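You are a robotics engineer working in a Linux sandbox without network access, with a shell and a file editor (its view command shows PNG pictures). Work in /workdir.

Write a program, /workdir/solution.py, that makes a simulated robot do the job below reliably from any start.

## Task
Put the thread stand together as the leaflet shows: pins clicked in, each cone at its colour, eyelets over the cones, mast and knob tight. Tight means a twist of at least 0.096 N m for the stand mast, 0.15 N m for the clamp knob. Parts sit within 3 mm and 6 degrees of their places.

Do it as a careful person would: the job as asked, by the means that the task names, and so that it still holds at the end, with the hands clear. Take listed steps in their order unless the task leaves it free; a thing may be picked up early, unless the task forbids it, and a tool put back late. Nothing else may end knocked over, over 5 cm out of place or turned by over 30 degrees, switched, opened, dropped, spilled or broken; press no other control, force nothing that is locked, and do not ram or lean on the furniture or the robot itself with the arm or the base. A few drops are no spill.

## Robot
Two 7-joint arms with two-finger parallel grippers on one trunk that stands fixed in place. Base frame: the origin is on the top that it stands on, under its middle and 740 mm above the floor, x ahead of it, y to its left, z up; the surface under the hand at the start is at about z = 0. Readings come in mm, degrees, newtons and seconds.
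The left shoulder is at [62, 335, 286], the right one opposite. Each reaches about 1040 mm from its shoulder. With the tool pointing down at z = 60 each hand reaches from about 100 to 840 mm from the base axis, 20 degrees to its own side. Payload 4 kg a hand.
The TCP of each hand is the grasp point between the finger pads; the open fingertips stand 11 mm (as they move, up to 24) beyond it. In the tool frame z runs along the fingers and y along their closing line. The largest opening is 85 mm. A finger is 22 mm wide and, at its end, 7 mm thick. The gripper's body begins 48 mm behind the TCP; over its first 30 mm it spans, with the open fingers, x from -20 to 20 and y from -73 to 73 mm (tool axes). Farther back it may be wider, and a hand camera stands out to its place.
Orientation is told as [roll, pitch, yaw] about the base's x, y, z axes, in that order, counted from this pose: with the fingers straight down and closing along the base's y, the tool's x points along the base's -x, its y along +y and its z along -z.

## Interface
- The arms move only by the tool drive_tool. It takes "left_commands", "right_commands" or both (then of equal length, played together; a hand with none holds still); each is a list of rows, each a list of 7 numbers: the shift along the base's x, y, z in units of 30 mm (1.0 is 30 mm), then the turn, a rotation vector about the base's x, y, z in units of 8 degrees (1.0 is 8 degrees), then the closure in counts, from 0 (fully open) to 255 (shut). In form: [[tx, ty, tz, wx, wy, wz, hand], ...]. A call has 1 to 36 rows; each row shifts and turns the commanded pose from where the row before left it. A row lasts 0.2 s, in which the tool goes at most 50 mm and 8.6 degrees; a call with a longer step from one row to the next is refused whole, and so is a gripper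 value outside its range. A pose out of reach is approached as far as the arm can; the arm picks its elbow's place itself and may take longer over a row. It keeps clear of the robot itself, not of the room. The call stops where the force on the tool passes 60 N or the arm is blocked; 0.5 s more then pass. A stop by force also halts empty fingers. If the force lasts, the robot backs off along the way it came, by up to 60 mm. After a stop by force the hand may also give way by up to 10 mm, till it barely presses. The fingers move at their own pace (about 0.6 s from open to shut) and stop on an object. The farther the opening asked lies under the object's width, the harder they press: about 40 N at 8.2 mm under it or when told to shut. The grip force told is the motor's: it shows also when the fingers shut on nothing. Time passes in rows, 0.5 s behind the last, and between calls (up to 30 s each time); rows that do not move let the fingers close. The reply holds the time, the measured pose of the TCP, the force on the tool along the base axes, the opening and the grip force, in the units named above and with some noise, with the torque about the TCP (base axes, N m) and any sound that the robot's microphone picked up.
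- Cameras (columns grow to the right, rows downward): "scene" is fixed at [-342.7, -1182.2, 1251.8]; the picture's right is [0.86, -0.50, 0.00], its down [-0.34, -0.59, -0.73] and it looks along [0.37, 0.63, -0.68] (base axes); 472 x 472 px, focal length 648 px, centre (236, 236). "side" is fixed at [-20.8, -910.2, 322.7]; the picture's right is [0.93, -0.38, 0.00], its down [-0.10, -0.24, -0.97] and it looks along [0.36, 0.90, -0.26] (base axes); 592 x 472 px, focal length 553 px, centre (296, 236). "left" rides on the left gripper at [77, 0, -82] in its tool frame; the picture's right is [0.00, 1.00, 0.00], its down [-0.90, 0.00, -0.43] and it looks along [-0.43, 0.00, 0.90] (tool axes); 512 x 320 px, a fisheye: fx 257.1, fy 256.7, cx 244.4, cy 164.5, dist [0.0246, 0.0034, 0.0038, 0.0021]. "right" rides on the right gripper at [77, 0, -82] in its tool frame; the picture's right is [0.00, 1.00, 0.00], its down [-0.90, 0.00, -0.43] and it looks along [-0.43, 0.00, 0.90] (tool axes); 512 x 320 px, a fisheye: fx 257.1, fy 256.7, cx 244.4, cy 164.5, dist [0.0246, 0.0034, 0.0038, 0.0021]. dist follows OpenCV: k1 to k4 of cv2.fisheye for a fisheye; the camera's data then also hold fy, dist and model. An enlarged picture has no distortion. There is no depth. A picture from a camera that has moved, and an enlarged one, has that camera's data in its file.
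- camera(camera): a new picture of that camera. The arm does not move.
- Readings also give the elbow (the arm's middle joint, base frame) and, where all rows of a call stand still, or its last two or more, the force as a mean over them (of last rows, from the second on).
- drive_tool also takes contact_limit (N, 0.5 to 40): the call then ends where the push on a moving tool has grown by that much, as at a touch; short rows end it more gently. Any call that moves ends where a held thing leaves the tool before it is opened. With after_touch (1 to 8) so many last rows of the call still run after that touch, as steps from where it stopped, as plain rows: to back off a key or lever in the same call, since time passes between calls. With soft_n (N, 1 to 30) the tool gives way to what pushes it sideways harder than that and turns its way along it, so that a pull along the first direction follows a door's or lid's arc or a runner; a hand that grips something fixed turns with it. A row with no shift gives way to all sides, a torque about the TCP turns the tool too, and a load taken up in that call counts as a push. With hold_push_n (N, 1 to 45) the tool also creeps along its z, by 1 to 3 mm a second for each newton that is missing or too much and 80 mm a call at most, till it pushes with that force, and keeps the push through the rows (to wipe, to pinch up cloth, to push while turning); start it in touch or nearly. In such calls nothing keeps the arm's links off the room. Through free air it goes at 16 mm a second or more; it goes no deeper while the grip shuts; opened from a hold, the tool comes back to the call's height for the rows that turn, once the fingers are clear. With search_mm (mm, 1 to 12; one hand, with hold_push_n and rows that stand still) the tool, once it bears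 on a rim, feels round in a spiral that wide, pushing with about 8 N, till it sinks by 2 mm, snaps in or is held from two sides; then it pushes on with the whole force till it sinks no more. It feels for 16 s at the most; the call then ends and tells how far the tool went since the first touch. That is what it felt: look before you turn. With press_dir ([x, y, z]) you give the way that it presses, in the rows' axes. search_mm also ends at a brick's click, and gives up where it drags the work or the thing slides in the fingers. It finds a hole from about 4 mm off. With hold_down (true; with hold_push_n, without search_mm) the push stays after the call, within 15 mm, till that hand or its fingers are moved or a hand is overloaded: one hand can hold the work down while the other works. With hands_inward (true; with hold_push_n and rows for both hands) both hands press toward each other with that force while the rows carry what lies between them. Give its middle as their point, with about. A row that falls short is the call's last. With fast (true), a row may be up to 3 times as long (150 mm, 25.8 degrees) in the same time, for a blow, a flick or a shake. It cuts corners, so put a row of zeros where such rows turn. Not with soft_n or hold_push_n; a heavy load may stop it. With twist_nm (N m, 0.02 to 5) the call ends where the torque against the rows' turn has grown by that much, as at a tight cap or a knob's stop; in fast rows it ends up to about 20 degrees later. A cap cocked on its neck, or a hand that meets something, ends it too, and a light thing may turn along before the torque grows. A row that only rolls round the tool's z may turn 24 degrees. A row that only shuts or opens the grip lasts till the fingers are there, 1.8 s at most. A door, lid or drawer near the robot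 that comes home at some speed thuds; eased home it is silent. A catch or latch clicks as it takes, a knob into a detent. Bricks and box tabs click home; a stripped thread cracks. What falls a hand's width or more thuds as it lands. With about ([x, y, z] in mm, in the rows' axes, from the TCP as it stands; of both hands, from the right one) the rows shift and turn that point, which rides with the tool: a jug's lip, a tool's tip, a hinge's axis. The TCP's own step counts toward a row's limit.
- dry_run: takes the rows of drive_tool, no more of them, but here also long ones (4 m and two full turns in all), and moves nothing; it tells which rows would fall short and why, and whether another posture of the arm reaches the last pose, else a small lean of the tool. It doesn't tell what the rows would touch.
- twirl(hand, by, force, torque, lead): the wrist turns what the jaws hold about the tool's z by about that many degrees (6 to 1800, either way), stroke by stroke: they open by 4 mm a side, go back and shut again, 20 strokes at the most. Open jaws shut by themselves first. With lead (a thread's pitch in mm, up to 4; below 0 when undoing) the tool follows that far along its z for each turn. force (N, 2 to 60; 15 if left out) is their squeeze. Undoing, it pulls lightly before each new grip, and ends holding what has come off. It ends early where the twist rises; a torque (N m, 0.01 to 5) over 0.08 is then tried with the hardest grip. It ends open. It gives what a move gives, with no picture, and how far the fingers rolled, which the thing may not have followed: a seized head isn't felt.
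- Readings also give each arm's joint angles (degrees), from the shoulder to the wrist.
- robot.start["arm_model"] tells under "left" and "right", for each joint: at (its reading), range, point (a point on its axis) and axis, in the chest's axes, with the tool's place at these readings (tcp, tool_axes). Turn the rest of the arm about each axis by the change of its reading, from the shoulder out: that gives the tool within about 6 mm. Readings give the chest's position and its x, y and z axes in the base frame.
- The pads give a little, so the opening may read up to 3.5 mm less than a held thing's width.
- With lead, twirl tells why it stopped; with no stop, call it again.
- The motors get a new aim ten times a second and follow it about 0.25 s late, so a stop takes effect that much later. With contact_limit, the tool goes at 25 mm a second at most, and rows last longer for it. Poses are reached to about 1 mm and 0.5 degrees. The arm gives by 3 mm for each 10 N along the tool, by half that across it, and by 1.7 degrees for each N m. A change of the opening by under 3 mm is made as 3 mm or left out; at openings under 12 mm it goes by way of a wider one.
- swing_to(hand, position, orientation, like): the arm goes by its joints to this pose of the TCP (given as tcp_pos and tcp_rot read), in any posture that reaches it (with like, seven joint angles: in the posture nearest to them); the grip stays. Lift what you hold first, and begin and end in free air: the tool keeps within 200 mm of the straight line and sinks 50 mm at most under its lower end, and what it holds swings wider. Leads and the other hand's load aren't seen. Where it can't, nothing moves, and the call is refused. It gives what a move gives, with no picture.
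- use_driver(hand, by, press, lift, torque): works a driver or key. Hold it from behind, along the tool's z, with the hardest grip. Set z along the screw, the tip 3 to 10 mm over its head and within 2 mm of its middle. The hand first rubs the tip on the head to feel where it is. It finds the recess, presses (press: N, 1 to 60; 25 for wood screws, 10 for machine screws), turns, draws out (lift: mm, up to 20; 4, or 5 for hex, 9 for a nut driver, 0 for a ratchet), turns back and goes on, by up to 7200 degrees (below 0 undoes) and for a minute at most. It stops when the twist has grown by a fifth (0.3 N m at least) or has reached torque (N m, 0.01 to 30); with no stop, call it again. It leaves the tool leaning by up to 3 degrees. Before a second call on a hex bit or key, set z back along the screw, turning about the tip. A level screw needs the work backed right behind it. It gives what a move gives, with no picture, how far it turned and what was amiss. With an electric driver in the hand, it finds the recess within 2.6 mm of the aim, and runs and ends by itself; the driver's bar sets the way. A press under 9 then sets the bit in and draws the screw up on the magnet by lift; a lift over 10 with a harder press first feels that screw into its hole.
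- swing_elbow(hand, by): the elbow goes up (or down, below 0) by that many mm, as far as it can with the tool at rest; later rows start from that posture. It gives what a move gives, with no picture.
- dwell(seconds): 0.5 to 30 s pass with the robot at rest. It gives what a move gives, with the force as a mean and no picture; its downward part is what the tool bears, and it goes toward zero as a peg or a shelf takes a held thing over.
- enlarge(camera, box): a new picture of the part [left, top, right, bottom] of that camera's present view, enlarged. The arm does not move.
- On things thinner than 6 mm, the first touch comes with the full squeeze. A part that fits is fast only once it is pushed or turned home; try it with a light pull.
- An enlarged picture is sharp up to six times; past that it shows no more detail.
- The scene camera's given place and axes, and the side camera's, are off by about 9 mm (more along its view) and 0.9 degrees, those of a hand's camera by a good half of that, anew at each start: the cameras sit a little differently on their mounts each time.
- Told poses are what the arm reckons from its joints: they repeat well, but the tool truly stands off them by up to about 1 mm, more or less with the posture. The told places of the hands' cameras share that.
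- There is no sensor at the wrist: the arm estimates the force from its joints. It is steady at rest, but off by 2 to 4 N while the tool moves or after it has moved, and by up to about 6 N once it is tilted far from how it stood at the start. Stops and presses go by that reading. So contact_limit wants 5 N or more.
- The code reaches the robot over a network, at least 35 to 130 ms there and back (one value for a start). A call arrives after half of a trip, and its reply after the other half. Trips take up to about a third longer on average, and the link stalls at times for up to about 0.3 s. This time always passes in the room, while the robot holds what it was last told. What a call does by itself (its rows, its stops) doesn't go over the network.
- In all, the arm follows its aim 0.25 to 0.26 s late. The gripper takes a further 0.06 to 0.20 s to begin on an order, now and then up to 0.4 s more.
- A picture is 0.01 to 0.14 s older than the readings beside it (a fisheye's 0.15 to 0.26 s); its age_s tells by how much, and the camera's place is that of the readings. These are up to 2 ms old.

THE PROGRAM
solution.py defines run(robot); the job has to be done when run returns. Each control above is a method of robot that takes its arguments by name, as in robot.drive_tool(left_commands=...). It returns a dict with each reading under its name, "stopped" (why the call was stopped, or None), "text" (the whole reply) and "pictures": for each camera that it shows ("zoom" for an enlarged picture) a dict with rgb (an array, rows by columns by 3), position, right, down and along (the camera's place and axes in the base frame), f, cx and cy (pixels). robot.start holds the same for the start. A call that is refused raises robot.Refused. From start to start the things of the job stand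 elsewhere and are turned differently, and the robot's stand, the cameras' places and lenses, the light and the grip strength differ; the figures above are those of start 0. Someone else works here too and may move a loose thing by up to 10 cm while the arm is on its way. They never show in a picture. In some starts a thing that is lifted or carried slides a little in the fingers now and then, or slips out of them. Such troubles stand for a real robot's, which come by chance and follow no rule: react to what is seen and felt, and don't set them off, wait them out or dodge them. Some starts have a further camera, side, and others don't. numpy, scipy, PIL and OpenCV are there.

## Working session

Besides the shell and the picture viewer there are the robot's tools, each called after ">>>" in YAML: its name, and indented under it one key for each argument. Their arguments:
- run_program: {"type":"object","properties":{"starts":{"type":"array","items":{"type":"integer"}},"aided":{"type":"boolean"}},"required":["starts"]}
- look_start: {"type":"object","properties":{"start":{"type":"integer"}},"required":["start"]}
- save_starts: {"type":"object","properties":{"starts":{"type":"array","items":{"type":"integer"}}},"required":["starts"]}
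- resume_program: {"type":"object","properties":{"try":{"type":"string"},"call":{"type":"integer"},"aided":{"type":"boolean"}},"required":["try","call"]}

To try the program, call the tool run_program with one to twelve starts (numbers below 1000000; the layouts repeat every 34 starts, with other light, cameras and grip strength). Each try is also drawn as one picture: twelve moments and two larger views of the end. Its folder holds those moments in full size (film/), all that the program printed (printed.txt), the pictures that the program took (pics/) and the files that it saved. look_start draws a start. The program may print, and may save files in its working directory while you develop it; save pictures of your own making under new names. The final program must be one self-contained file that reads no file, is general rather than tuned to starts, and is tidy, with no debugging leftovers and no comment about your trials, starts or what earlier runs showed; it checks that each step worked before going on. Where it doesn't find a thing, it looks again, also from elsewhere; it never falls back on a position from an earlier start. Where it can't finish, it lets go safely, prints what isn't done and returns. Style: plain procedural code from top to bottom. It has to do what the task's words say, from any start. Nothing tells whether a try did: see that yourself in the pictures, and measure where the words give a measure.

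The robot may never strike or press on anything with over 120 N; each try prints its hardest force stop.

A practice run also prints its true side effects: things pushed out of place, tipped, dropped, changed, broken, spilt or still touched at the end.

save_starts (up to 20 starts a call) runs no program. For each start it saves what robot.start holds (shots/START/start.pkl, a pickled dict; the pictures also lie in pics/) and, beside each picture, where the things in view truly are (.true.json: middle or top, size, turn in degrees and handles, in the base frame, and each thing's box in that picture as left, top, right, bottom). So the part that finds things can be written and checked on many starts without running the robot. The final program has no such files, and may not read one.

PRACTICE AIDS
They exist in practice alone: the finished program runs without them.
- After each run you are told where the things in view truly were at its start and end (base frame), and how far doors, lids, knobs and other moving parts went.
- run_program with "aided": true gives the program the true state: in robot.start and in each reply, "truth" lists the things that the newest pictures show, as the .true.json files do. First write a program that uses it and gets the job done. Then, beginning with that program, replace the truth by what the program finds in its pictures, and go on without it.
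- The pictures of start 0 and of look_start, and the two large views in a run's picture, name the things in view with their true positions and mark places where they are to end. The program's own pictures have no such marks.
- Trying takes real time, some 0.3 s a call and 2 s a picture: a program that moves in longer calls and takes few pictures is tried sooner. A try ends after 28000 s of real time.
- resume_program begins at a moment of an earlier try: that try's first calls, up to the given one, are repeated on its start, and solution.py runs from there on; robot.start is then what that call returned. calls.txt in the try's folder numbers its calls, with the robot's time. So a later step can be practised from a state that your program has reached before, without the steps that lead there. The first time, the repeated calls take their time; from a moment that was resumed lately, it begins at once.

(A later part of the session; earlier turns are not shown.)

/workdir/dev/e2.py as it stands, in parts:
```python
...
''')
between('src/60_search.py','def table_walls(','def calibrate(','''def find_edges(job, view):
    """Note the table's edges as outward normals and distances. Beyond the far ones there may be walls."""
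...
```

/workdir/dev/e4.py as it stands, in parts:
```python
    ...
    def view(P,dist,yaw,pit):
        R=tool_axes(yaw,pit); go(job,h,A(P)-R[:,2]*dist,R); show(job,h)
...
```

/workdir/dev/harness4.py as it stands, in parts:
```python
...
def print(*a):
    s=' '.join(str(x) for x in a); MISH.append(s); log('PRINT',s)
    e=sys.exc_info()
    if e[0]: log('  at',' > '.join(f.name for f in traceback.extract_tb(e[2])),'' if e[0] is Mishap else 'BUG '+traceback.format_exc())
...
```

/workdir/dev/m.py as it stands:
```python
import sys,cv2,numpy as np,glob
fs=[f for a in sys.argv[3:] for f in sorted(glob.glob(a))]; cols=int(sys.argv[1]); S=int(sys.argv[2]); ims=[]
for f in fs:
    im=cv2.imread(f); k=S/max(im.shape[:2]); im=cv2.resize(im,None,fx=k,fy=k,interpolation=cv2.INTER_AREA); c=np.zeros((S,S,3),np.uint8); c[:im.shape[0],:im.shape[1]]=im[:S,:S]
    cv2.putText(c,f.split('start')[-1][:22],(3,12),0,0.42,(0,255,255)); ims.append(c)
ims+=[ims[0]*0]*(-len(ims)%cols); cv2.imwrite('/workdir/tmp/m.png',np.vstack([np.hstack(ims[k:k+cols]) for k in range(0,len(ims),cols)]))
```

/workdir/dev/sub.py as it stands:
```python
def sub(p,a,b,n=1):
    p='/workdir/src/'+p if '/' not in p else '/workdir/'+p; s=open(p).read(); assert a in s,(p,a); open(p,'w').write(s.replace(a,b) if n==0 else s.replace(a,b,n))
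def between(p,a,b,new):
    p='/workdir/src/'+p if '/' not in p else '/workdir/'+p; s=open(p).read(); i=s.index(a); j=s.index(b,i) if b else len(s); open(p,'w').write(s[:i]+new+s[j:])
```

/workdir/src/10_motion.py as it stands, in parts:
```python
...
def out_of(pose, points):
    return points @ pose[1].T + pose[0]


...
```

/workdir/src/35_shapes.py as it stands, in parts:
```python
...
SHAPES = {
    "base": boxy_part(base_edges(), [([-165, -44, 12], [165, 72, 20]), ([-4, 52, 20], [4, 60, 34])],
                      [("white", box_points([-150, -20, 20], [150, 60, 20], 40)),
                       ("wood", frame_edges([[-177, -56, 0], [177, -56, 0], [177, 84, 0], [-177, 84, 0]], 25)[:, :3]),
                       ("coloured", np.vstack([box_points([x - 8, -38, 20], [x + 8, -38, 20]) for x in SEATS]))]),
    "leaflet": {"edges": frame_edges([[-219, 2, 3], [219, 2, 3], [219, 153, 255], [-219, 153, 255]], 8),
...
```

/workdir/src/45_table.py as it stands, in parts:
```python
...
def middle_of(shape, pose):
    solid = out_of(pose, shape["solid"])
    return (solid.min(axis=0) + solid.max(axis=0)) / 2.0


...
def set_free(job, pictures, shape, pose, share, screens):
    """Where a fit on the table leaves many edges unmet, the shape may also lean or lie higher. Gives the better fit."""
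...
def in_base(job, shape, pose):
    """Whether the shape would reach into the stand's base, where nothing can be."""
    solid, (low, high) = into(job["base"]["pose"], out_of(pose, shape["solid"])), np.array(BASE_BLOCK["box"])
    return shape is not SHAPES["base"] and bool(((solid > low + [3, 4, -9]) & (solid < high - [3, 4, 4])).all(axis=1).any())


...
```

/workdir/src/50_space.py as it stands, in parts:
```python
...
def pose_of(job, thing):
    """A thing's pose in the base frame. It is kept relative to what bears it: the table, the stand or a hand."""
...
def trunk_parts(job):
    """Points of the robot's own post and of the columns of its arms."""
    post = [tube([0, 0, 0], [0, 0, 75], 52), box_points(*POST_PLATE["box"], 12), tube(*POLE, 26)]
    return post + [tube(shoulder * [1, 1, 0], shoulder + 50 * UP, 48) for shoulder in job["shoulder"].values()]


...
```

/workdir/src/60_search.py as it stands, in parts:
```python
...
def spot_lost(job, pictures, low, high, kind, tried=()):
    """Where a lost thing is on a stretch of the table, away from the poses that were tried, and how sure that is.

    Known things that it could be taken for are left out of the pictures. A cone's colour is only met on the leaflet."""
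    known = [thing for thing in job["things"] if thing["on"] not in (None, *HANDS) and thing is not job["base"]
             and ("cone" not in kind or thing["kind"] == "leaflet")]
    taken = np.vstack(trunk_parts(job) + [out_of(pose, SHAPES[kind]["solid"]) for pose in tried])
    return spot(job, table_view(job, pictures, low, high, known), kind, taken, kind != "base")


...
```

```bash
cd /workdir && awk '/===== the knob/{f=1} f' runs/053_start164/log.txt | grep -v "plan \|held\|  at " | sed -n '18,75p' | sed "s/F\[[^]]*\]//;s/\['every row is in reach'\]/ok/" | cut -c1-230 | uniq -f 12
```

```text
[846 1494]    dry_r l [376.6  96.7 348.6] [ -0.1  -0.6 173. ]  op 48.1/0.1 q[25, 12, -13, 85, 2, 83, -32] ['left hand would fall short: row 25 (row 25: the arm would meet the other arm; short by 34.0 mm and 0.0 degrees; no clear p
[847 1494]    dry_r l [376.6  96.7 348.6] [ -0.1  -0.6 173. ]  op 48.1/0.1 q[25, 12, -13, 85, 2, 83, -32] ['left hand would fall short: row 22 (row 22: the arm would meet the other arm; short by 31.0 mm and 0.0 degrees; no clear p
[848 1494]    dry_r l [376.6  96.7 348.6] [ -0.1  -0.6 173. ]  op 48.1/0.1 q[25, 12, -13, 85, 2, 83, -32] ok
[850 1503] fit knob [ 182.4 -351.2    0. ] 0.0 d [0.9 0.3 0. ] share 0.78
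[851 1504]    drive l [ 181.2 -351.3  127.9] [  0.2  -0.4 164.9]  op 48.1/0.1 q[75, 65, -17, 30, 15, 85, -69] ['left hand out of reach, approached as far as the arm can: row 2 (row 2: the arm would meet the other arm; short by 5.0
[852 1505]    drive l [ 181.1 -351.3  128.1] [  0.2  -0.4 164.9]  op 48.1/0.1 q[75, 65, -17, 30, 15, 85, -69] ['left hand out of reach, approached as far as the arm can: row 1 (row 1: the arm would meet the other arm; short by 33.
[852 1505] PRINT the knob: the left hand did not get there: it fell short
[852 1505] PICK knob left [ 182.4 -351.2    0. ] yaw,pitch [-150.   -0.]
[853 1505]    dry_r l [ 181.1 -351.3  128.1] [  0.2  -0.4 164.9]  op 48.1/0.1 q[75, 65, -17, 30, 15, 85, -69] ['left hand would fall short: row 3, 4, 5, 6 (row 3: the arm would meet the other arm; short by 0.0 mm and 3.0 degrees; 
[854 1505]    dry_r l [ 181.1 -351.3  128.1] [  0.2  -0.4 164.9]  op 48.1/0.1 q[75, 65, -17, 30, 15, 85, -69] ['left hand would fall short: row 1, 15, 16 (row 1: the arm would meet the other arm; short by 14.0 mm and 0.0 degrees; 
[855 1505]    dry_r l [ 181.1 -351.3  128.1] [  0.2  -0.4 164.9]  op 48.1/0.1 q[75, 65, -17, 30, 15, 85, -69] ['left hand would fall short: row 1, 29, 30 (row 1: the arm would meet the other arm; short by 14.0 mm and 0.0 degrees; 
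[856 1505]    dry_r l [ 181.1 -351.3  128.1] [  0.2  -0.4 164.9]  op 48.1/0.1 q[75, 65, -17, 30, 15, 85, -69] ['left hand would fall short: row 1, 23, 24 (row 1: the arm would meet the other arm; short by 14.0 mm and 0.0 degrees; 
[857 1505]    dry_r l [ 181.1 -351.3  128.1] [  0.2  -0.4 164.9]  op 48.1/0.1 q[75, 65, -17, 30, 15, 85, -69] ['left hand would fall short: row 3, 4, 5, 6, 7, 8, 9, 10 (row 3: the arm would meet the other arm; short by 0.0 mm and 
[858 1505]    dry_r l [ 181.1 -351.3  128.1] [  0.2  -0.4 164.9]  op 48.1/0.1 q[75, 65, -17, 30, 15, 85, -69] ['left hand would fall short: row 26, 27, 28 (row 26: the arm would meet the other arm; short by 8.0 mm and 0.0 degrees;
[859 1505]    dry_r l [ 181.1 -351.3  128.1] [  0.2  -0.4 164.9]  op 48.1/0.1 q[75, 65, -17, 30, 15, 85, -69] ['left hand would fall short: row 20, 21, 22 (row 20: the arm would meet the other arm; short by 8.0 mm and 0.0 degrees;
[860 1505]    dry_r l [ 181.1 -351.3  128.1] [  0.2  -0.4 164.9]  op 48.1/0.1 q[75, 65, -17, 30, 15, 85, -69] ['left hand would fall short: row 1, 2, 3, 28, 29, 30 (row 1: the arm would meet the other arm; short by 10.0 mm and 0.0
[861 1505]    dry_r l [ 181.1 -351.3  128.1] [  0.2  -0.4 164.9]  op 48.1/0.1 q[75, 65, -17, 30, 15, 85, -69] ok
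[863 1512] fit knob [ 182.3 -350.9    0. ] 0.0 d [-0.2  0.3  0. ] share 0.81
[864 1513]    drive l [ 182.6 -351.1  127.4] [  -0.2   -0.2 -150.2]  op 48.1/0.1 q[77, 65, -10, 30, 9, 84, -112] ['left hand out of reach, approached as far as the arm can: row 2 (row 2: the arm would meet the other arm; short by 
[865 1514]    drive l [ 182.6 -351.1  127.7] [  -0.2   -0.2 -150.2]  op 48.1/0.1 q[77, 65, -10, 30, 9, 84, -112] ['left hand out of reach, approached as far as the arm can: row 1 (row 1: the arm would meet the other arm; short by 
[865 1514] PRINT the knob: the left hand did not get there: it fell short
[865 1514] PICK knob left [ 182.3 -350.9    0. ] yaw,pitch [60. -0.]
[866 1514]    dry_r l [ 182.6 -351.1  127.7] [  -0.2   -0.2 -150.2]  op 48.1/0.1 q[77, 65, -10, 30, 9, 84, -112] ['left hand would fall short: row 28 (row 28: the arm would meet the other arm; short by 8.0 mm and 0.0 degrees; no c
[867 1514]    dry_r l [ 182.6 -351.1  127.7] [  -0.2   -0.2 -150.2]  op 48.1/0.1 q[77, 65, -10, 30, 9, 84, -112] ['left hand would fall short: row 30 (row 30: the arm would meet the other arm; short by 8.0 mm and 0.0 degrees; no c
[868 1514]    dry_r l [ 182.6 -351.1  127.7] [  -0.2   -0.2 -150.2]  op 48.1/0.1 q[77, 65, -10, 30, 9, 84, -112] ['left hand would fall short: row 33 (row 33: the arm would meet the other arm; short by 8.0 mm and 0.0 degrees; no c
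[869 1514]    dry_r l [ 182.6 -351.1  127.7] [  -0.2   -0.2 -150.2]  op 48.1/0.1 q[77, 65, -10, 30, 9, 84, -112] ['left hand would fall short: row 36 (row 36: the arm would meet the other arm; short by 9.0 mm and 0.0 degrees; no c
[870 1520] PRINT the knob: the left hand has no clear way
[871 1520]    dry_r l [ 185.7 -349.7  126.9] [  -1.2   -3.3 -162.8]  op 48.1/0.0 q[75, 66, -13, 28, 8, 86, -98] ok
[874 1532]    dry_r r [ 345.3 -380.6  469.7] [  0.    0.1 170. ]  op 31.5/0.2 q[36, -4, 42, 79, 3, 103, -3] ok
[876 1537]    swing r [ 394.6 -388.9  430.2] [  0.   -0.1 170. ]  op 31.5/0.1 q[-5, 3, 5, 80, 0, 96, 0] []
[876 1537] PICK knob right [ 182.3 -350.9    0. ] yaw,pitch [165. -25.]
[877 1537]    dry_r r [ 394.6 -388.9  430.2] [  0.   -0.1 170. ]  op 31.5/0.1 q[-5, 3, 5, 80, 0, 96, 0] ok
[879 1541] fit knob [ 181.2 -349.5    0. ] 0.0 d [-1.1  1.4  0. ] share 0.75
[880 1546]    drive r [ 186.4 -351.4   43.2] [ -0.2 -24.8 165. ]  op 47.6/0.0 q[-12, 33, 0, 141, -3, 29, 1] []
[883 1548] fit knob [ 178.9 -349.1    0. ] 0.0 d [-2.3  0.4  0. ] share 0.57
[884 1550]    drive r [ 184.3 -350.5   29.7] [  0.3 -25.  164.8]  op 47.6/0.1 q[-11, 36, 1, 142, -3, 26, 0] []
[888 1556]   picked r [ 184.2 -350.4  125.3] [ -0.2 -24.8 165.1]  op 26.0/28.1 q[-11, 16, 1, 137, -1, 50, 0]
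[888 1556] PUT DOWN right
[889 1556]    dry_r r [ 184.2 -350.4  125.3] [ -0.2 -24.8 165.1]  op 26.0/28.1 q[-11, 16, 1, 137, -1, 50, 0] ok
[892 1559]    dry_r r [ 379.9 -447.9  122.1] [  0.4 -25.  149.7]  op 26.0/28.9 q[-18, 36, 6, 99, -6, 70, -2] ok
[895 1566]    drive r [ 380.1 -447.5   29.6] [ -0.2 -24.9 150.4]  op 26.0/28.8 q[-19, 46, 5, 102, -7, 57, 0] ["stopped in row 26 (right hand): the force on the tool changed by as much as was asked; the commanded pose now lies on t
[897 1571] FIND AGAIN knob
[898 1571]    dry_r r [ 380.  -448.1  123. ] [ -0.2 -24.8 150.4]  op 48.1/0.1 q[-18, 35, 6, 99, -6, 69, -1] ok
[901 1575]    dry_r r [ 280.2 -473.4  312.4] [-14.8  -1.5  65.1]  op 84.9/0.1 q[-24, -16, 10, 121, -1, 61, -80] ok
[904 1580]    dry_r r [ 436.1 -466.5  325.3] [  0.1  -0.2 160. ]  op 84.9/0.0 q[-12, 12, 10, 88, -2, 79, 2] ok
[906 1584] SPOTF knob (array([ 377.8, -446. ,    0. ]), 0, 0) 0.93 cpu 1
[906 1584]   found knob table [ 377.8 -446.     0. ] 0
[906 1584] PICK knob right [ 377.8 -446.     0. ] yaw,pitch [165.  -0.]
[907 1584]    dry_r r [ 320.7 -361.7  313.1] [  14.8   -1.4 -105.3]  op 84.9/0.0 q[1, -16, 1, 120, 6, 61, 73] ok
[909 1590] fit knob [ 378.  -445.8    0. ] 0.0 d [0.2 0.2 0. ] share 0.74
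[910 1595]    drive r [ 377.7 -445.7   39.5] [ -0.2   0.2 165.1]  op 48.1/0.0 q[-16, 32, 5, 126, -8, 21, 14] []
[911 1595] fit knob [ 377.4 -445.7    0. ] 0.0 d [-0.6  0.   0. ] share 0.74
[912 1597]    drive r [ 377.1 -445.5   26.6] [ -0.2   0.2 165.1]  op 48.1/0.2 q[-16, 34, 5, 127, -9, 18, 14] []
[917 1603]   picked r [ 377.2 -445.8  122.8] [ -0.2   0.2 165.1]  op 26.0/29.0 q[-13, 20, 9, 122, -5, 37, 11]
[918 1603]    dry_r r [ 377.2 -445.8  122.8] [ -0.2   0.2 165.1]  op 26.0/29.0 q[-13, 20, 9, 122, -5, 37, 11] ok
[920 1611] fit base [323.1  20.9  -0.3] -89.0 d [-0.6 -0.3  0. ] share 0.93
[923 1614] fit ring [378.3  22.2 241.9] 0.0 d [-0.8  0.4  0. ] share 0.97
[924 1615]   over [378.3  22.2 241.9]
```

```bash
cd /workdir && grep -n "PRINT\|FIND\|found\|PICK pin\|fit pin\|PUT\|SHOVE\|MAKE\|held pin\|picked" runs/053_start158/log.txt | sed 's/^[0-9]*://;s/array//' | awk -F'[][ ]' '$2>1138 && $2<1480' | cut -c1-135; R=runs/053_start158; python3 dev/m.py 3 500 $R/o209_spot.jpg $R/o224_spot.jpg $R/o442_free.jpg $R/o452_pin.jpg $R/o454_pin.jpg $R/o576_spot.jpg; sed -n 1,152p src/45_table.py; sed -n 165,172p src/45_table.py; sed -n 191,215p src/45_table.py
```

```text
[1139 2512]   found pin table [ 170.8 -151.3    2.5] 74
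[1146 2533] PICK pin left [ 170.8 -151.3    2.5] yaw,pitch [169.5 -25. ]
[1149 2541] fit pin [ 173.9 -154.5    2.5] -8.5 d [ 3.1 -3.3  0. ] share 0.33
[1152 2547] fit pin [ 171.7 -154.3    2.5] -11.8 d [-2.2  0.2  0. ] share 0.21
[1152 2547] PRINT the pin at the blue mark: the pin is not where it was
[1152 2547] FIND AGAIN pin
[1377 3078]   found pin table [ 290.9 -164.4   35.9] 103
[1379 3094] PICK pin left [ 290.9 -164.4   35.9] yaw,pitch [175.2 -30. ]
[1382 3101] fit pin [ 285.2 -158.5   35.9] -3.1 d [-5.7  6.   0. ] share 0.40
[1384 3107] fit pin [ 284.5 -160.3   35.9] -4.8 d [-0.7 -1.8  0. ] share 0.33
[1392 3119] PRINT the pin at the blue mark: the pin slipped out of the left hand
[1392 3119] FIND AGAIN pin
[1436 3214]   found pin table [ 292.5 -159.6   23.5] 90
[1438 3221] PICK pin left [ 292.5 -159.6   23.5] yaw,pitch [176.7 -30. ]
[1441 3228] fit pin [ 291.2 -161.5   23.5] 176.2 d [-1.3 -1.9  0. ] share 0.72
[1446 3237] fit pin [ 289.9 -160.4   23.5] 176.7 d [-1.2  1.1  0. ] share 0.88
[1451 3244] held pin [-65.3   0.7  65.1] d [-0.1  0.7 -0. ] tilt 90.0 share 0.79 
[1451 3244]   picked l [ 278.5 -159.3  142.4] [ -0.2 -29.7 176.9] F[-0.2 -0.3 -1.5] op 7.9/25.5 q[49, 53, -9, 61, -15, 84, -48]
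[1456 3256] held pin [-64.7   0.6  64.5] d [ 0.6 -0.  -0.6] tilt 0.1 share 0.92 


# Finding things on the table

def ramp(values, start, end):
    return np.clip((values - start) / (end - start), 0.0, 1.0)


def tints(picture):
    """Per pixel, compared with the wooden top: how much redder, bluer and brighter it is, as logarithms."""
    logs = np.log(cv2.GaussianBlur(picture["rgb"].astype(np.float32), (0, 0), 0.8) + 6.0)
    redder, bluer, brighter = logs[..., 0] - logs[..., 1], logs[..., 2] - logs[..., 1], logs[..., 1]
    wood = np.abs(redder - bluer - np.percentile(redder - bluer, 90)) < 0.15
    redder, bluer, brighter = (v - np.median(v[wood]) for v in (redder, bluer, brighter))
    wood = ((np.abs(redder) < 0.08) & (np.abs(bluer) < 0.08) & (brighter > -0.9)).astype(np.float32)
    total, weight = (cv2.GaussianBlur(cv2.resize(v, None, fx=0.125, fy=0.125, interpolation=cv2.INTER_AREA), (0, 0), 4.0)
                     for v in (wood * brighter, wood))
    return redder, bluer, brighter - cv2.resize(total / (weight + 1e-4), wood.shape[::-1])


def materials(picture):
    """For each kind of surface, how much each pixel looks like it."""
    redder, bluer, brighter = tints(picture)
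    maps = {"red": ramp(redder, 0.3, 0.55), "green": ramp(-redder, 0.25, 0.4) * ramp(bluer, 0.25, 0.1),
            "yellow": ramp(-bluer, 0.2, 0.35) * ramp(redder, -0.25, -0.1), "blue": ramp(bluer, 0.45, 0.6)}
    shine = np.ones((1 + 2 * int(0.025 * picture["f"]),) * 2, np.uint8)
    maps = {colour: cv2.morphologyEx(values, cv2.MORPH_CLOSE, shine) for colour, values in maps.items()}
    maps["coloured"] = np.max(list(maps.values()), axis=0)
    maps["grey"] = np.maximum(ramp(bluer - redder, 0.1, 0.28), ramp(brighter, -0.8, -1.2)) * (1.0 - maps["coloured"])
    maps["white"] = maps["grey"] * ramp(brighter, -0.35, -0.1)
    maps["dark"] = maps["grey"] * ramp(brighter, -0.15, -0.35)
    maps["wood"] = 1.0 - np.maximum(maps["grey"], maps["coloured"])
    darker = cv2.morphologyEx(brighter, cv2.MORPH_BLACKHAT, np.ones((int(0.18 * picture["f"]),) * 2, np.uint8))
    maps["shaded"] = maps["grey"] * ramp(darker, 0.04, 0.14)
    maps["bare"] = maps["wood"] + maps["white"]
    maps["rack"] = maps["wood"] * ramp(redder - bluer - 0.3 * brighter, 0.05, 0.16)
    return maps


def blank(mask, camera, points, margin, whole=False):
    """Blank out some points in a camera's mask with a margin in mm: each by itself, or all that lies between them."""
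    points = points[(points - camera["place"]) @ camera["axes"][:, 2] > 10.0]
    radii = margin * camera["focus"][0] / np.linalg.norm(points - camera["place"], axis=1)
    spots = np.c_[project(camera, points), radii].clip(-9000, 9000).round().astype(np.int32)
    for u, v, radius in spots.tolist():
        cv2.circle(mask, (u, v), radius, 0.0, -1)
    if whole and len(spots):
        cv2.fillConvexPoly(mask, cv2.convexHull(spots[:, :2].copy()), 0.0)


def table_view(job, pictures, low, high, known=None):
    """What the pictures show of a stretch of the table, to be laid onto a grid.

    The fingers are left out. So are, if given, some known things, and then also the robot and what is beyond the table."""
    x, y = np.meshgrid(np.arange(low[0], high[0], CELL), np.arange(low[1], high[1], CELL), indexing="ij")
    sights = []
    for picture in pictures:
        camera, clear = camera_of(picture, job["mount"][picture["hand"]]), np.ones(picture["rgb"].shape[:2], np.float32)
        fingers = np.vstack([box_points(*box, 4.0) for box in gripper_boxes(picture["opening"])])
        blank(clear, camera, out_of(picture["tool"], fingers), 3.5)
        if known is not None:
            for thing in known:
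                blank(clear, camera, solid_of(job, thing), 6.0, whole=thing["kind"] != "bar")
            for part in trunk_parts(job):
                blank(clear, camera, part, 10.0, whole=True)
            for normal, level in job["edges"]:
                beyond = box_points([level + 8.0, -900, 0], [level + 56.0, 900, 0], 16.0)
                blank(clear, camera, beyond @ turn([0, 0, heading(normal)]).T, 14.0)
        clear[[0, -1]] = clear[:, [0, -1]] = 0.0
        sights.append({"camera": camera, "clear": clear, "maps": materials(picture)})
    return {"pictures": pictures, "grid": np.stack([x, y, 0.0 * x], axis=-1), "sights": sights, "layers": {}}


def layer(view, material, height):
    """Over the grid: how far the pictures agree on the material at that height. One sight of wood shows it is empty."""
    if (material, height) not in view["layers"]:
        seen = []
        for sight in view["sights"]:
            maps = [sight["maps"][material], sight["maps"]["wood"], np.ones_like(sight["clear"])]
            pixels = project(sight["camera"], view["grid"] + height * UP)
            seen.append(sample(np.dstack(maps) * sight["clear"][..., None], pixels))
        like, wood, count = np.sum(seen, axis=0).transpose(2, 0, 1)
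        if material in ("wood", "bare"):
            share = np.max(seen, axis=0)[..., 0]
        else:
            share = like / (0.7 * like + (0.7 if material == "rack" else 2.0) * np.abs(wood - like * (material == "rack"))
                            + 0.3 * count + 0.2)
        view["layers"][material, height] = share
    return view["layers"][material, height]


def match(view, patches, yaw):
    """Over the grid: how well a shape's patches of material are met with the shape resting there."""
    rows, columns = view["grid"].shape[:2]
    score = np.ones((rows, columns), np.float32)
    for material, points in patches:
        total = np.zeros_like(score)
        for x, y, z in points @ turn([0, 0, yaw]).T:
            i, j = round(x / CELL), round(y / CELL)
            if abs(i) < rows and abs(j) < columns:
                moved = layer(view, material, 4 * round(z / 4))[max(i, 0):rows + min(i, 0), max(j, 0):columns + min(j, 0)]
                total[max(-i, 0):rows - max(i, 0), max(-j, 0):columns - max(j, 0)] += moved
        score *= 0.05 + total / len(points)
    return score ** (1.0 / len(patches))


def stance(shape, tilt, floor):
    """A shape's pose when it rests at a tilt with its middle over the origin, and the patches that it shows then."""
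    if tilt == 0 and floor == 0:
        return upright(0, 0), shape["patches"]
    solid = shape["solid"] @ turn([0, tilt, 0]).T
    low, high = solid.min(axis=0), solid.max(axis=0)
    pose = (np.r_[-(low + high)[:2] / 2.0, floor - low[2]], turn([0, tilt, 0]))
    x, y = (high - low)[:2] / 2.0 + 9.0
    border = frame_edges([[-x, -y, floor], [x, -y, floor], [x, y, floor], [-x, y, floor]], 20)[:, :3]
    patches = [("shaded" if floor and material == "white" else material, out_of(pose, points))
               for material, points in shape.get("fallen", shape["patches"])]
    return pose, [patch for patch in patches if patch[0] != "wood"] + [("bare", border)]


def floor_under(job, points):
    """The height of what a thing would rest on at the points: the base's top or the table."""
    beside = np.abs(into(job["base"]["pose"], points) - [0.0, 14.0, 0.0]) - [165.0, 58.0, np.inf]
    return BASE_TOP * (beside.max(axis=-1) < 0.0)


def free_cells(job, view, shape, taken, floor, margin):
    """The cells at which a shape could rest on this floor, within the table's edges and away from points already taken."""
    grid, taken = view["grid"], taken[(taken[:, 2] > floor + 2.0) & (taken[:, 2] < floor + 60.0)]
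    free = (floor_under(job, grid) == floor if job["base"]["on"] else np.ones(grid.shape[:2])).astype(np.uint8)
    for normal, level in job["edges"]:
        free[grid @ normal > level - margin] = 0
    for i, j in np.unique(np.round((taken[:, :2] - grid[0, 0, :2]) / CELL).astype(int), axis=0).tolist():
        cv2.circle(free, (j, i), min(3, round(shape["solid"][:, 0].max() / CELL)), 0, -1)
    return free


def likely_places(view, patches, yaws, free):
    """The few poses on free cells at which the patches are best met, with their scores."""
    scores = np.array([match(view, patches, yaw) for yaw in yaws])
    best, places = scores.max(axis=0), []
    for _ in range(4):
        i, j = np.unravel_index((best * free).argmax(), best.shape)
        places.append(((view["grid"][i, j], turn([0, 0, yaws[scores[:, i, j].argmax()]])), float(best[i, j] * free[i, j])))
        cv2.circle(free, (int(j), int(i)), 6, 0, -1)
    return [(pose, score) for pose, score in places if score > max(0.7 * places[0][1], 0.1)]


def middle_of(shape, pose):
    solid = out_of(pose, shape["solid"])
    return (solid.min(axis=0) + solid.max(axis=0)) / 2.0

def set_free(job, pictures, shape, pose, share, screens):
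    """Where a fit on the table leaves many edges unmet, the shape may also lean or lie higher. Gives the better fit."""
    free = (pose, share)
    for reach in (7.0, 4.0) if share < 0.8 else ():
        free = refine_pose(job, pictures, shape, free[0], np.eye(6), screens, reach)
    sunk = min(0.0, out_of(free[0], shape["solid"])[:, 2].min())
    return max((pose, share), (shifted(free[0], -sunk * UP), 0.85 * free[1]), key=lambda entry: entry[1])

def spot(job, view, kind, taken, fallen=False):
    """Where a thing of this kind stands or, if it may have fallen, lies. Gives the pose and how sure that is (0 to 1).

    The patches leave open which end of a lying thing is which, and of a stubby one even how it is turned."""
    shape, found = SHAPES[kind], [(None, 0.0)]
    for tilt, floor in itertools.product(shape["tilts"], (0.0, BASE_TOP)) if fallen else [(0, 0.0)]:
        resting, patches = stance(shape, tilt, floor)
        yaws = [0.0] if "round" in shape and tilt % 180 == 0 else np.arange(-180.0, 180.0, 3.0)
        free = free_cells(job, view, shape, taken, floor, 22.0 if fallen else -30.0)
        for place, score in likely_places(view, patches, yaws, free):
            screens = screens_for(job, {"pose": place, "on": None}) if fallen else ()
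            guesses = [joined(place, joined(upright(0, 0, 0, yaw), resting))
                       for yaw in (range(0, 360, 180 if shape["size"] > 50.0 else 36) if tilt % 180 else [0])]
            fits = [fit_on_table(job, view["pictures"], shape, guess, 15.0 if "cone" in kind else 9.0, screens)
                    for guess in guesses]
            for pose, share in sorted(fits, key=lambda entry: -entry[1])[:2]:
                if fallen:
                    pose, share = set_free(job, view["pictures"], shape, pose, share, screens)
                if not (fallen and in_base(job, shape, pose)):
                    found.append((pose, score * share / shape["plainness"]))
    return max(found, key=lambda entry: entry[1])
```

View /workdir/tmp/m.png

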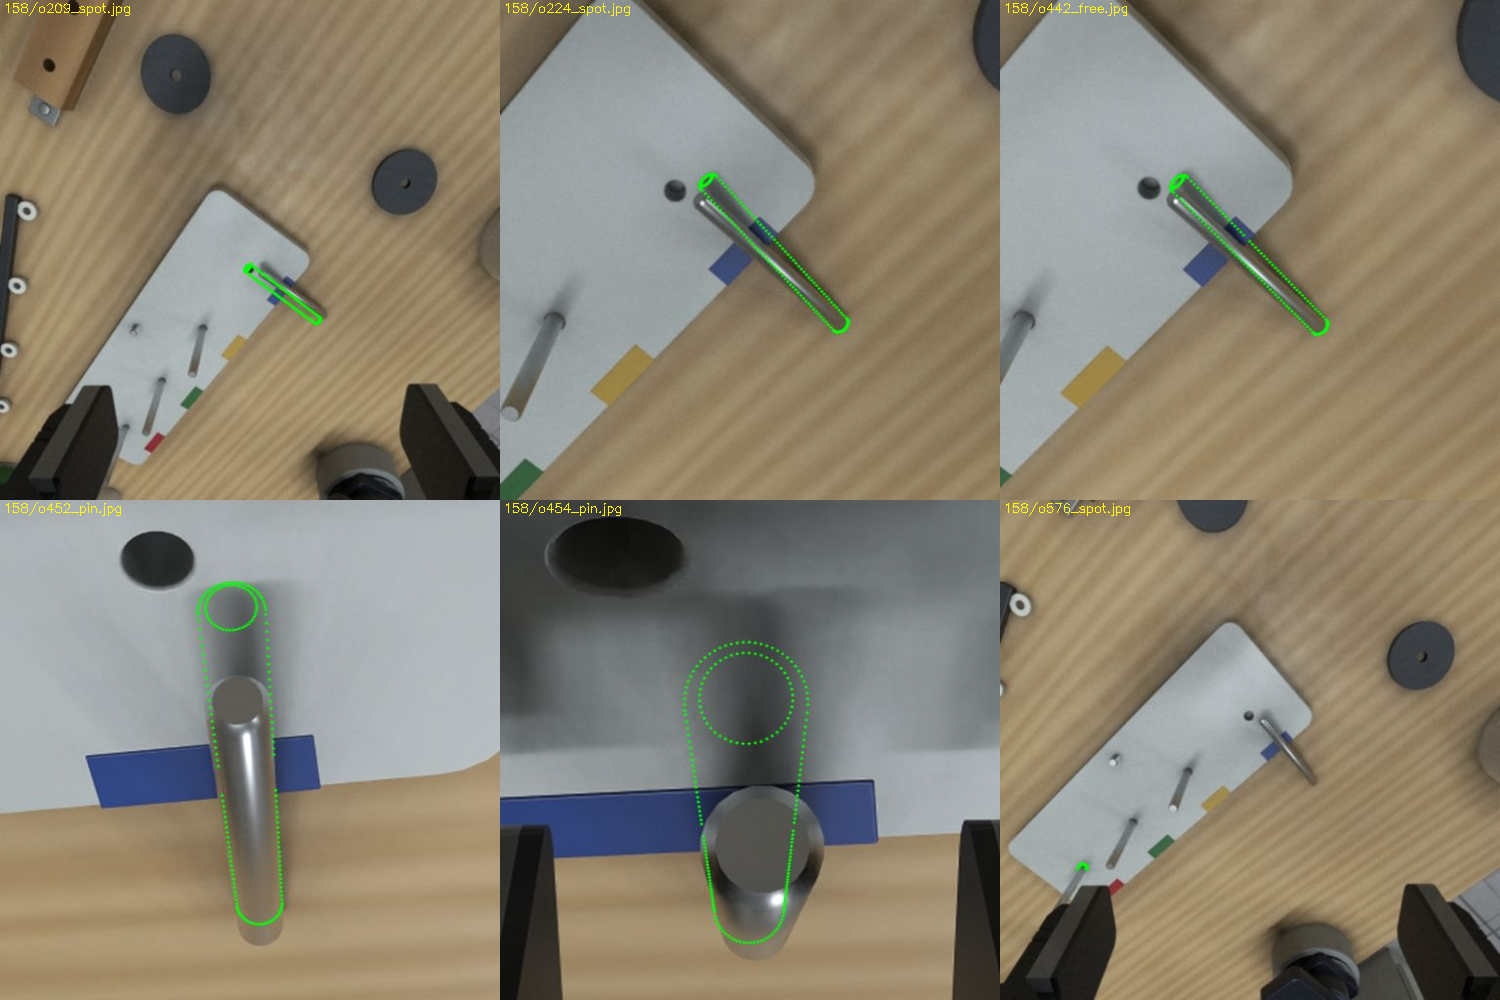

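```bash
cd /workdir; grep -n "tilts\|plainness" src/35_shapes.py; cat dev/v3.py; grep -n "def easiest" -A32 src/50_space.py | cut -d- -f2-; grep -n "def screens_for" -A16 src/50_space.py | cut -d- -f2-; cat dev/f1.py; wc -l dev/falls*.txt
```

```text
42:def turned_part(profile, rings, patches=(), tilts=()):
43:    """A part made by turning a profile of (radius, height) pairs about its upright axis, and the tilts it can rest at."""
48:    return {"round": True, "profile": profile, "rings": rings, "patches": patches, "tilts": tilts, "solid": np.vstack(solid),
53:    return {"edges": edges, "patches": patches, "tilts": (0,), "solid": np.vstack([box_points(*box) for box in boxes]),
68:def steel_rod(profile, rings, head, tilts):
71:    return dict(turned_part(profile, rings, head + [("wood", ring(16, 0))], tilts), fallen=[("grey", shaft), ("dark", shaft)])
110:    outline.update(size=np.ptp(outline["solid"], axis=0).max(), plainness=1.0 if "round" in outline else 0.7)
exec(open('/workdir/dev/off.py').read())
ims=[]
for a in sys.argv[1:]:
    f,kind=a.split(':'); D=pickle.load(open(f'/workdir/runs/{f}.pkl','rb'))
    job=dict(mount=D['mount'],things=D['things'],shoulder=D['shoulder'],base=D['things'][0],edges=D['edges']); shape=SHAPES[kind]
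    view=table_view(job,D['P'],D['low'],D['high'],D['known']); taken=obstacles(job)
    for tilt,floor in itertools.product(shape['tilts'],(0.,20.)):
        resting,patches=stance(shape,tilt,floor); yaws=[0.0] if "round" in shape and tilt % 180 == 0 else np.arange(-180.0, 180.0, 3.0)
        for place,score in likely_places(view,patches,yaws,free_cells(job,view,shape,taken,floor,22.)):
            out=[]
            for e in (0,180) if tilt%180 else (0,):
                p0=joined(place,joined(upright(0,0,0,e),resting)); pose,share=fit_freely(job,view['pictures'],shape,p0,15. if 'cone' in kind else 9.)
                out.append(f"{middle_of(shape,pose).round()} h{heading(pose[1][:,2]):.0f} t{np.degrees(np.arccos(pose[1][2,2])):.0f} {share:.2f}")
            print(tilt,floor,place[0][:2],round(heading(place[1][:,0])),f'{score:.2f}',*out)
    for s in view['sights']: ims.append(cv2.resize(s['maps'][shape['patches'][0][0]]*s['clear']*.7+.3*s['clear'],(300,300)))
mont(ims,3)
251:def easiest(job, hand, options, opening, points, floor=0.0, limit=np.inf):
    """Of some lists of poses, the one with the least strain (None if none stays under the limit), and that strain."""
    best = (None, limit)
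    for poses in sorted(options, key=lambda poses: abs(polar(job, hand, poses[0])[3])):
        cost = strain(job, hand, poses, opening, points, floor, best[1])
        best = (poses, cost) if cost < best[1] else best
    return best
42:def screens_for(job, thing):
    """What may hide some of a thing: the turned parts near it, the post, the base, and the wood round it in the rack."""
    place = pose_of(job, thing)[0]
    screens = [(SHAPES[near["kind"]], pose_of(job, near)) for near in job["things"]
               if near is not thing and near["on"] and "round" in SHAPES[near["kind"]]
               and np.linalg.norm((pose_of(job, near)[0] - place)[:2]) < 250.0]
    screens += [(POST_PLATE, upright(0, 0))] * (math.hypot(*place[:2]) < 200.0)
    if thing["on"] == "rack":
        return screens + [(RACK_WOOD, upright(*place[:2]))]
    return screens + [(BASE_BLOCK, job["base"]["pose"])] * (thing is not job["base"] and job["base"]["on"] is not None)


def tube(start, end, radius):
    """Points on the skin of a rod."""
    axis = line(start, end, 20.0)
    across = np.linalg.svd(axis[:1, 3:])[2][1:]
    return (axis[:, None, :3] + ring(radius, 0, 4 + int(radius / 4))[:, :2] @ across).reshape(-1, 3)
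# detector on saved first views; args: kind filter; montage of the fits
exec(open('/workdir/dev/off.py').read())
from multiprocessing import Pool
cv2.setNumThreads(1)
def one(a):
    f,kind=a.split(':'); D=pickle.load(open(f'/workdir/runs/{f}.pkl','rb'))
    E=D.get('edges') or pickle.load(open(sorted(glob.glob('/workdir/runs/'+f.split('/')[0]+'/job*.pkl'),key=os.path.getmtime)[-1],'rb')).get('edges',[])
    job=dict(mount=D['mount'],things=D['things'],shoulder=D['shoulder'],base=D['things'][0],edges=E); t0=time.time()
    pose,sure=detect(job,D,kind)
    if pose is None: return a+' None',np.zeros((200,200,3),np.uint8)
    m=middle_of(SHAPES[kind],pose); p=min(D['P'],key=lambda p:np.linalg.norm(unit(m-p['position'])-p['along'])); c=project(camera_of(p,job['mount'][p['hand']]),m); k=int(p['f']*(.9 if kind in('mast','bar') else .5))
    im=cv2.resize(cv2.getRectSubPix(overlay(job,p,SHAPES[kind],pose),(k,k),tuple(map(float,c))),(200,200),interpolation=cv2.INTER_AREA)
    cv2.putText(im,f"{f[1:3]}_{f[9:].replace('view','')} {sure:.2f}",(2,12),0,.45,(255,255,0))
    return f"{f[1:3]}_{f[9:].replace('view','')} {m.round().astype(int).tolist()} t{np.degrees(np.arccos(np.clip(pose[1][2,2],-1,1))):.0f} {sure:.2f} {time.time()-t0:.0f}s",im
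def detect(job,D,kind):
    return spot_lost(job,D['P'],D['low'],D['high'],kind)
    return spot(job,table_view(job,D['P'],D['low'],D['high'],obstacles(job,[job['base']])),kind,obstacles(job),True)
L=[l.strip() for l in open('/workdir/dev/'+os.environ.get('F','falls.txt')) if any(k in l for k in sys.argv[1:])]
with Pool(2) as P: R=P.map(one,L,1)
print('; '.join(r[0] for r in R)); mont([r[1] for r in R],7)
  50 dev/falls.txt
  37 dev/falls40.txt
  87 total
```

```bash
cd /workdir && grep -n "steel_rod(" -A2 src/35_shapes.py | sed -n 4,14p; grep -n "def strain" -B1 -A22 src/50_space.py | cut -d- -f2-; grep -n "def nearness\|def alike\|shunned" src/*.py | cut -c1-60; (cd runs; for v in 209 224 427 442 471 836 896 908 923 935 999 1011 1124 1139; do echo "053_start158/view$v:pin"; done) > dev/falls53.txt; for l in $(grep ":pin\|:mast" dev/falls.txt dev/falls40.txt -h); do [ -f runs/${l%%:*}.pkl ] && echo $l; done > dev/fallsrod.txt; wc -l dev/fallsrod.txt; F=falls53.txt python3 dev/f1.py :pin; F=fallsrod.txt python3 dev/f1.py : > tmp/rod_before.txt; cat tmp/rod_before.txt
```

```text
--
102:    "pin": steel_rod([(3, 0), (4, 1), (4, 99), (3, 100)], [(3, 100)], [("grey", np.array([[0, 0, 100]]))], (0, 90, 78)),
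103:    "mast": steel_rod([(8, 0), (8, 160), (8.35, 160.1), (8.35, 196), (8, 196.1), (8, 200), (3, 200.1), (3, 221), (2.1, 222)],
104-                      [(8.35, 160.1), (8.35, 196), (8, 200), (2.1, 222)],
105-                      [("grey", line([0, 0, 164], [0, 0, 204], 8)[:, :3])], (0, 90, 83, 97)),

229:def strain(job, hand, poses, opening, points, floor=0.0, limit=np.inf):
    """A cost for working at these poses: low where the arm is at ease and the hand has room, endless where it cannot."""
    postures = [posture(job, hand, pose) for pose in poses]
    if min(slack for _, _, slack in postures) < 0.0:
        return np.inf
    across = np.sign(job["shoulder"][hand][1])
    cost = max((joints[6] / 45.0) ** 2 + (joints[4] / 20.0) ** 2 + ((joints[3] - 95.0) / 30.0) ** 4
               + (max(28.0 - joints[5], 0.0) / 5.0) ** 2 + (np.clip(across * joints[0] - 55.0, 0.0, 38.0) / 5.0) ** 2
               for joints, _, _ in postures)
    failures = sum(max((math.dist(pose[0], place) < 80.0) * (0.4 + 0.6 * (np.sum(pose[1] * axes) > 2.6)) for pose in poses)
                   for place, axes in job["shunned"][hand])
    cost += 9.0 * (5.0 ** failures - 1.0)
    for place, axes in job["blocked"]:
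        cost += 150.0 * math.exp(-(math.dist(poses[0][0], place) / 20.0) ** 2) * (poses[0][1][:, 1] @ axes[:, 1]) ** 8
    gap = 25.0
    for pose in poses:
        if cost + (25.0 - gap) ** 2 / 6.0 >= limit or gap < 2.0:
            break
        gap = min(gap, clearance(job, pose, opening, points, floor=floor))
    return cost + (25.0 - gap) ** 2 / 6.0 if gap >= 2.0 else np.inf


def easiest(job, hand, options, opening, points, floor=0.0, limit=np.inf):
src/50_space.py:239:                   for place, axes in jo
src/55_moves.py:32:        job["shunned"][hand].append(poses
src/55_moves.py:68:        job["shunned"][hand].append(goal)
src/70_handle.py:153:        job["shunned"][hand].append(sta
src/70_handle.py:184:        job["shunned"][hand].append(pos
src/80_steps.py:231:    job["shunned"][hand].append(tool_pos
src/80_steps.py:233:    job["shunned"][hand].pop()
src/80_steps.py:270:           "aim": dict.fromkeys(HANDS), 
src/80_steps.py:290:    job.update(shunned={hand: [] for han
33 dev/fallsrod.txt
53_158/209 [228, -155, 29] t77 0.27 10s; 53_158/224 [218, -161, 16] t74 0.27 10s; 53_158/427 [217, -160, 17] t73 0.37 9s; 53_158/442 [219, -160, 16] t75 0.23 10s; 53_158/471 [37, -251, 50] t0 0.30 10s; 53_158/836 [217, -162, 15] t76 0.20 9s; 53_158/896 [224, -151, 23] t90 0.27 9s; 53_158/908 [318, -216, 50] t0 0.21 10s; 53_158/923 [224, -154, 23] t90 0.32 9s; 53_158/935 [218, -160, 16] t75 0.28 9s; 53_158/999 [217, -160, 17] t73 0.35 8s; 53_158/1011 [232, -110, 23] t90 0.42 33s; 53_158/1124 [217, -160, 16] t74 0.38 8s; 53_158/1139 [218, -160, 16] t106 0.26 9s
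32_1/229 [302, -87, 23] t90 0.40 18s; 34_14/712 [528, -223, 8] t90 0.46 43s; 34_17/725 [420, -16, 111] t0 0.74 83s; 34_18/116 [353, -117, 23] t90 0.57 15s; 34_18/185 [396, -66, 3] t90 0.55 11s; 34_18/411 [411, -59, 3] t90 0.41 13s; 34_18/1010 [301, -83, 129] t1 0.39 58s; 34_19/113 [474, 36, 3] t90 0.32 15s; 34_19/415 [284, 42, 23] t90 0.60 16s; 34_19/3073 [420, -45, 111] t0 0.82 51s; 34_20/207 [351, 52, 50] t0 0.24 14s; 34_20/1715 [482, -91, 8] t90 0.51 47s; 34_24/255 [359, -129, 3] t90 0.63 16s; 34_24/2761 [437, -96, 111] t0 0.82 72s; 37_105/179 [305, -71, 23] t90 0.55 14s; 37_109/201 [296, -29, 70] t0 0.76 17s; 40_122/165 [324, -7, 23] t90 0.43 12s; 40_123/123 [201, -50, 3] t90 0.53 14s; 40_123/425 [428, -104, 3] t90 0.39 14s; 40_123/667 [336, -394, 3] t90 0.18 15s; 40_124/117 [459, -119, 3] t90 0.47 12s; 40_124/207 [423, -152, 3] t90 0.53 12s; 40_125/126 [359, -3, 23] t90 0.68 10s; 40_125/271 [329, -126, 69] t1 0.26 13s; 40_126/194 [429, -30, 52] t1 0.19 14s; 40_127/115 [450, -2, 3] t90 0.48 14s; 40_127/180 [403, -37, 3] t90 0.68 12s; 40_128/114 [379, 3, 3] t90 0.51 13s; 40_128/229 [382, 5, 3] t90 0.50 12s; 40_129/115 [409, -40, 3] t90 0.67 12s; 40_129/211 [366, 157, 23] t90 0.65 16s; 40_130/130 [339, 101, 23] t90 0.82 15s; 40_130/223 [308, -12, 23] t90 0.64 12s
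```

```bash
cd /workdir && python3 - <<'EOF'
import sys; sys.path.insert(0,'dev')
from sub import sub
sub('35_shapes.py','''[("grey", np.array([[0, 0, 100]]))], (0, 90, 78)),''','''[("grey", np.array([[0, 0, 100]]))], (0, 90, 77, 68)),''')
sub('60_search.py','''    taken = np.vstack(trunk_parts(job) + [out_of(pose, SHAPES[kind]["solid"]) for pose in tried])
''','''    tried = [*tried, *(pose_of(job, thing) for thing in known if thing["kind"] == kind == "pin")]
    taken = np.vstack(trunk_parts(job) + [out_of(pose, SHAPES[kind]["solid"]) for pose in tried])
''')
EOF
echo "053_start158/view576:pin" >> dev/falls53.txt; echo "053_start158/view1026:pin" >> dev/falls53.txt; F=falls53.txt python3 dev/f1.py :pin
```

```text
53_158/209 [217, -158, 21] t68 0.45 19s; 53_158/224 [217, -159, 21] t68 0.31 17s; 53_158/427 [217, -160, 17] t73 0.38 20s; 53_158/442 [218, -159, 21] t68 0.35 19s; 53_158/471 [217, -158, 21] t68 0.50 22s; 53_158/836 [216, -158, 22] t67 0.27 16s; 53_158/896 [216, -157, 21] t68 0.52 18s; 53_158/908 [217, -159, 21] t69 0.33 21s; 53_158/923 [217, -159, 21] t68 0.45 18s; 53_158/935 [217, -158, 21] t68 0.35 20s; 53_158/999 [216, -158, 21] t68 0.49 19s; 53_158/1011 [217, -159, 21] t68 0.47 67s; 53_158/1124 [217, -160, 16] t74 0.39 25s; 53_158/1139 [217, -159, 21] t68 0.33 20s; 53_158/576 [281, 86, 70] t0 0.60 18s; 53_158/1026 [217, -160, 17] t74 0.36 15s
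```

View /workdir/tmp/m.png

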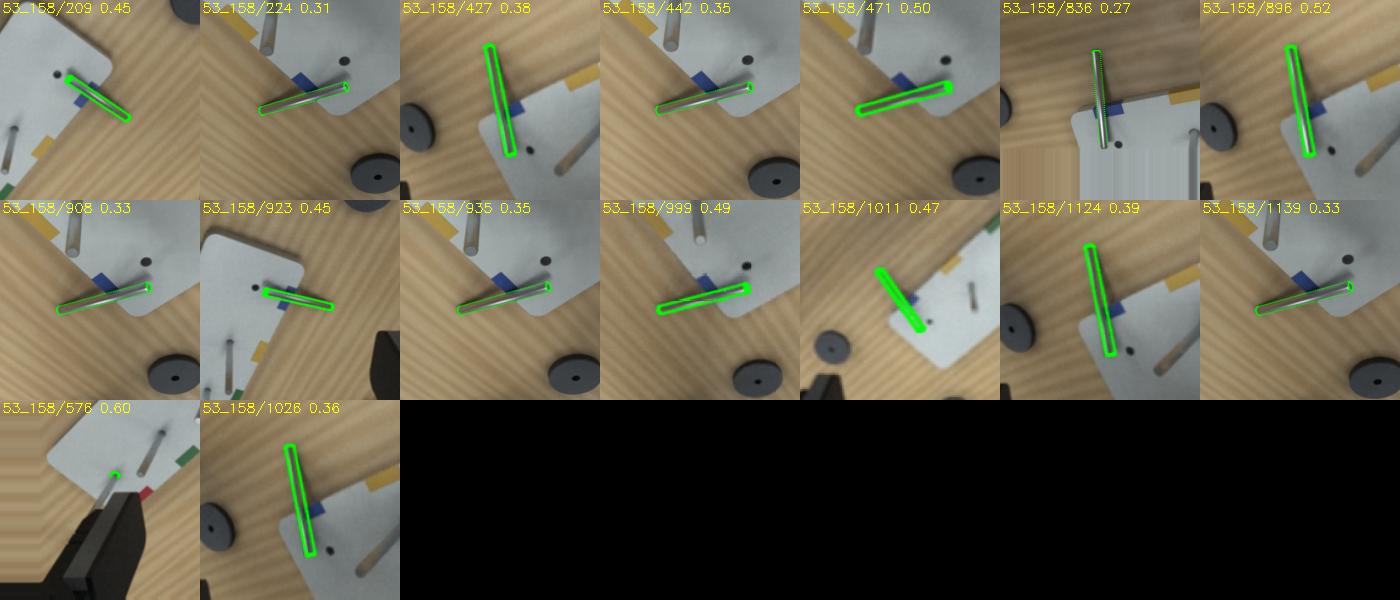

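```bash
cd /workdir && python3 - <<'EOF'
import sys; sys.path.insert(0,'dev')
from sub import sub
sub('45_table.py','''                    pose, share = set_free(job, view["pictures"], shape, pose, share, screens)
                if not (fallen and in_base(job, shape, pose)):
                    found.append((pose, score * share / shape["plainness"]))
''','''                    pose, share = set_free(job, view["pictures"], shape, pose, share, screens)
                    if in_base(job, shape, pose) or np.linalg.norm(taken - middle_of(shape, pose), axis=1).min() < 5.0:
                        continue
                found.append((pose, score * share / shape["plainness"]))
''')
EOF
F=falls53.txt python3 dev/f1.py 576 209; F=fallsrod.txt python3 dev/f1.py :pin > tmp/rod_after.txt; python3 - <<'EOF'
b={e.split()[0]:e.rsplit(' ',1)[0] for e in open('/workdir/tmp/rod_before.txt').read().strip().split('; ')}
for e in open('/workdir/tmp/rod_after.txt').read().strip().split('; '):
    if e.rsplit(' ',1)[0]!=b[e.split()[0]]: print(b[e.split()[0]],'->',e)
EOF
```

```text
53_158/209 [217, -158, 21] t68 0.45 19s; 53_158/576 [216, -158, 21] t68 0.53 18s
40_123/667 [336, -394, 3] t90 0.18 -> 40_123/667 [341, -229, 14] t77 0.27 23s
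40_126/194 [429, -30, 52] t1 0.19 -> 40_126/194 [369, -69, 21] t68 0.20 25s
```

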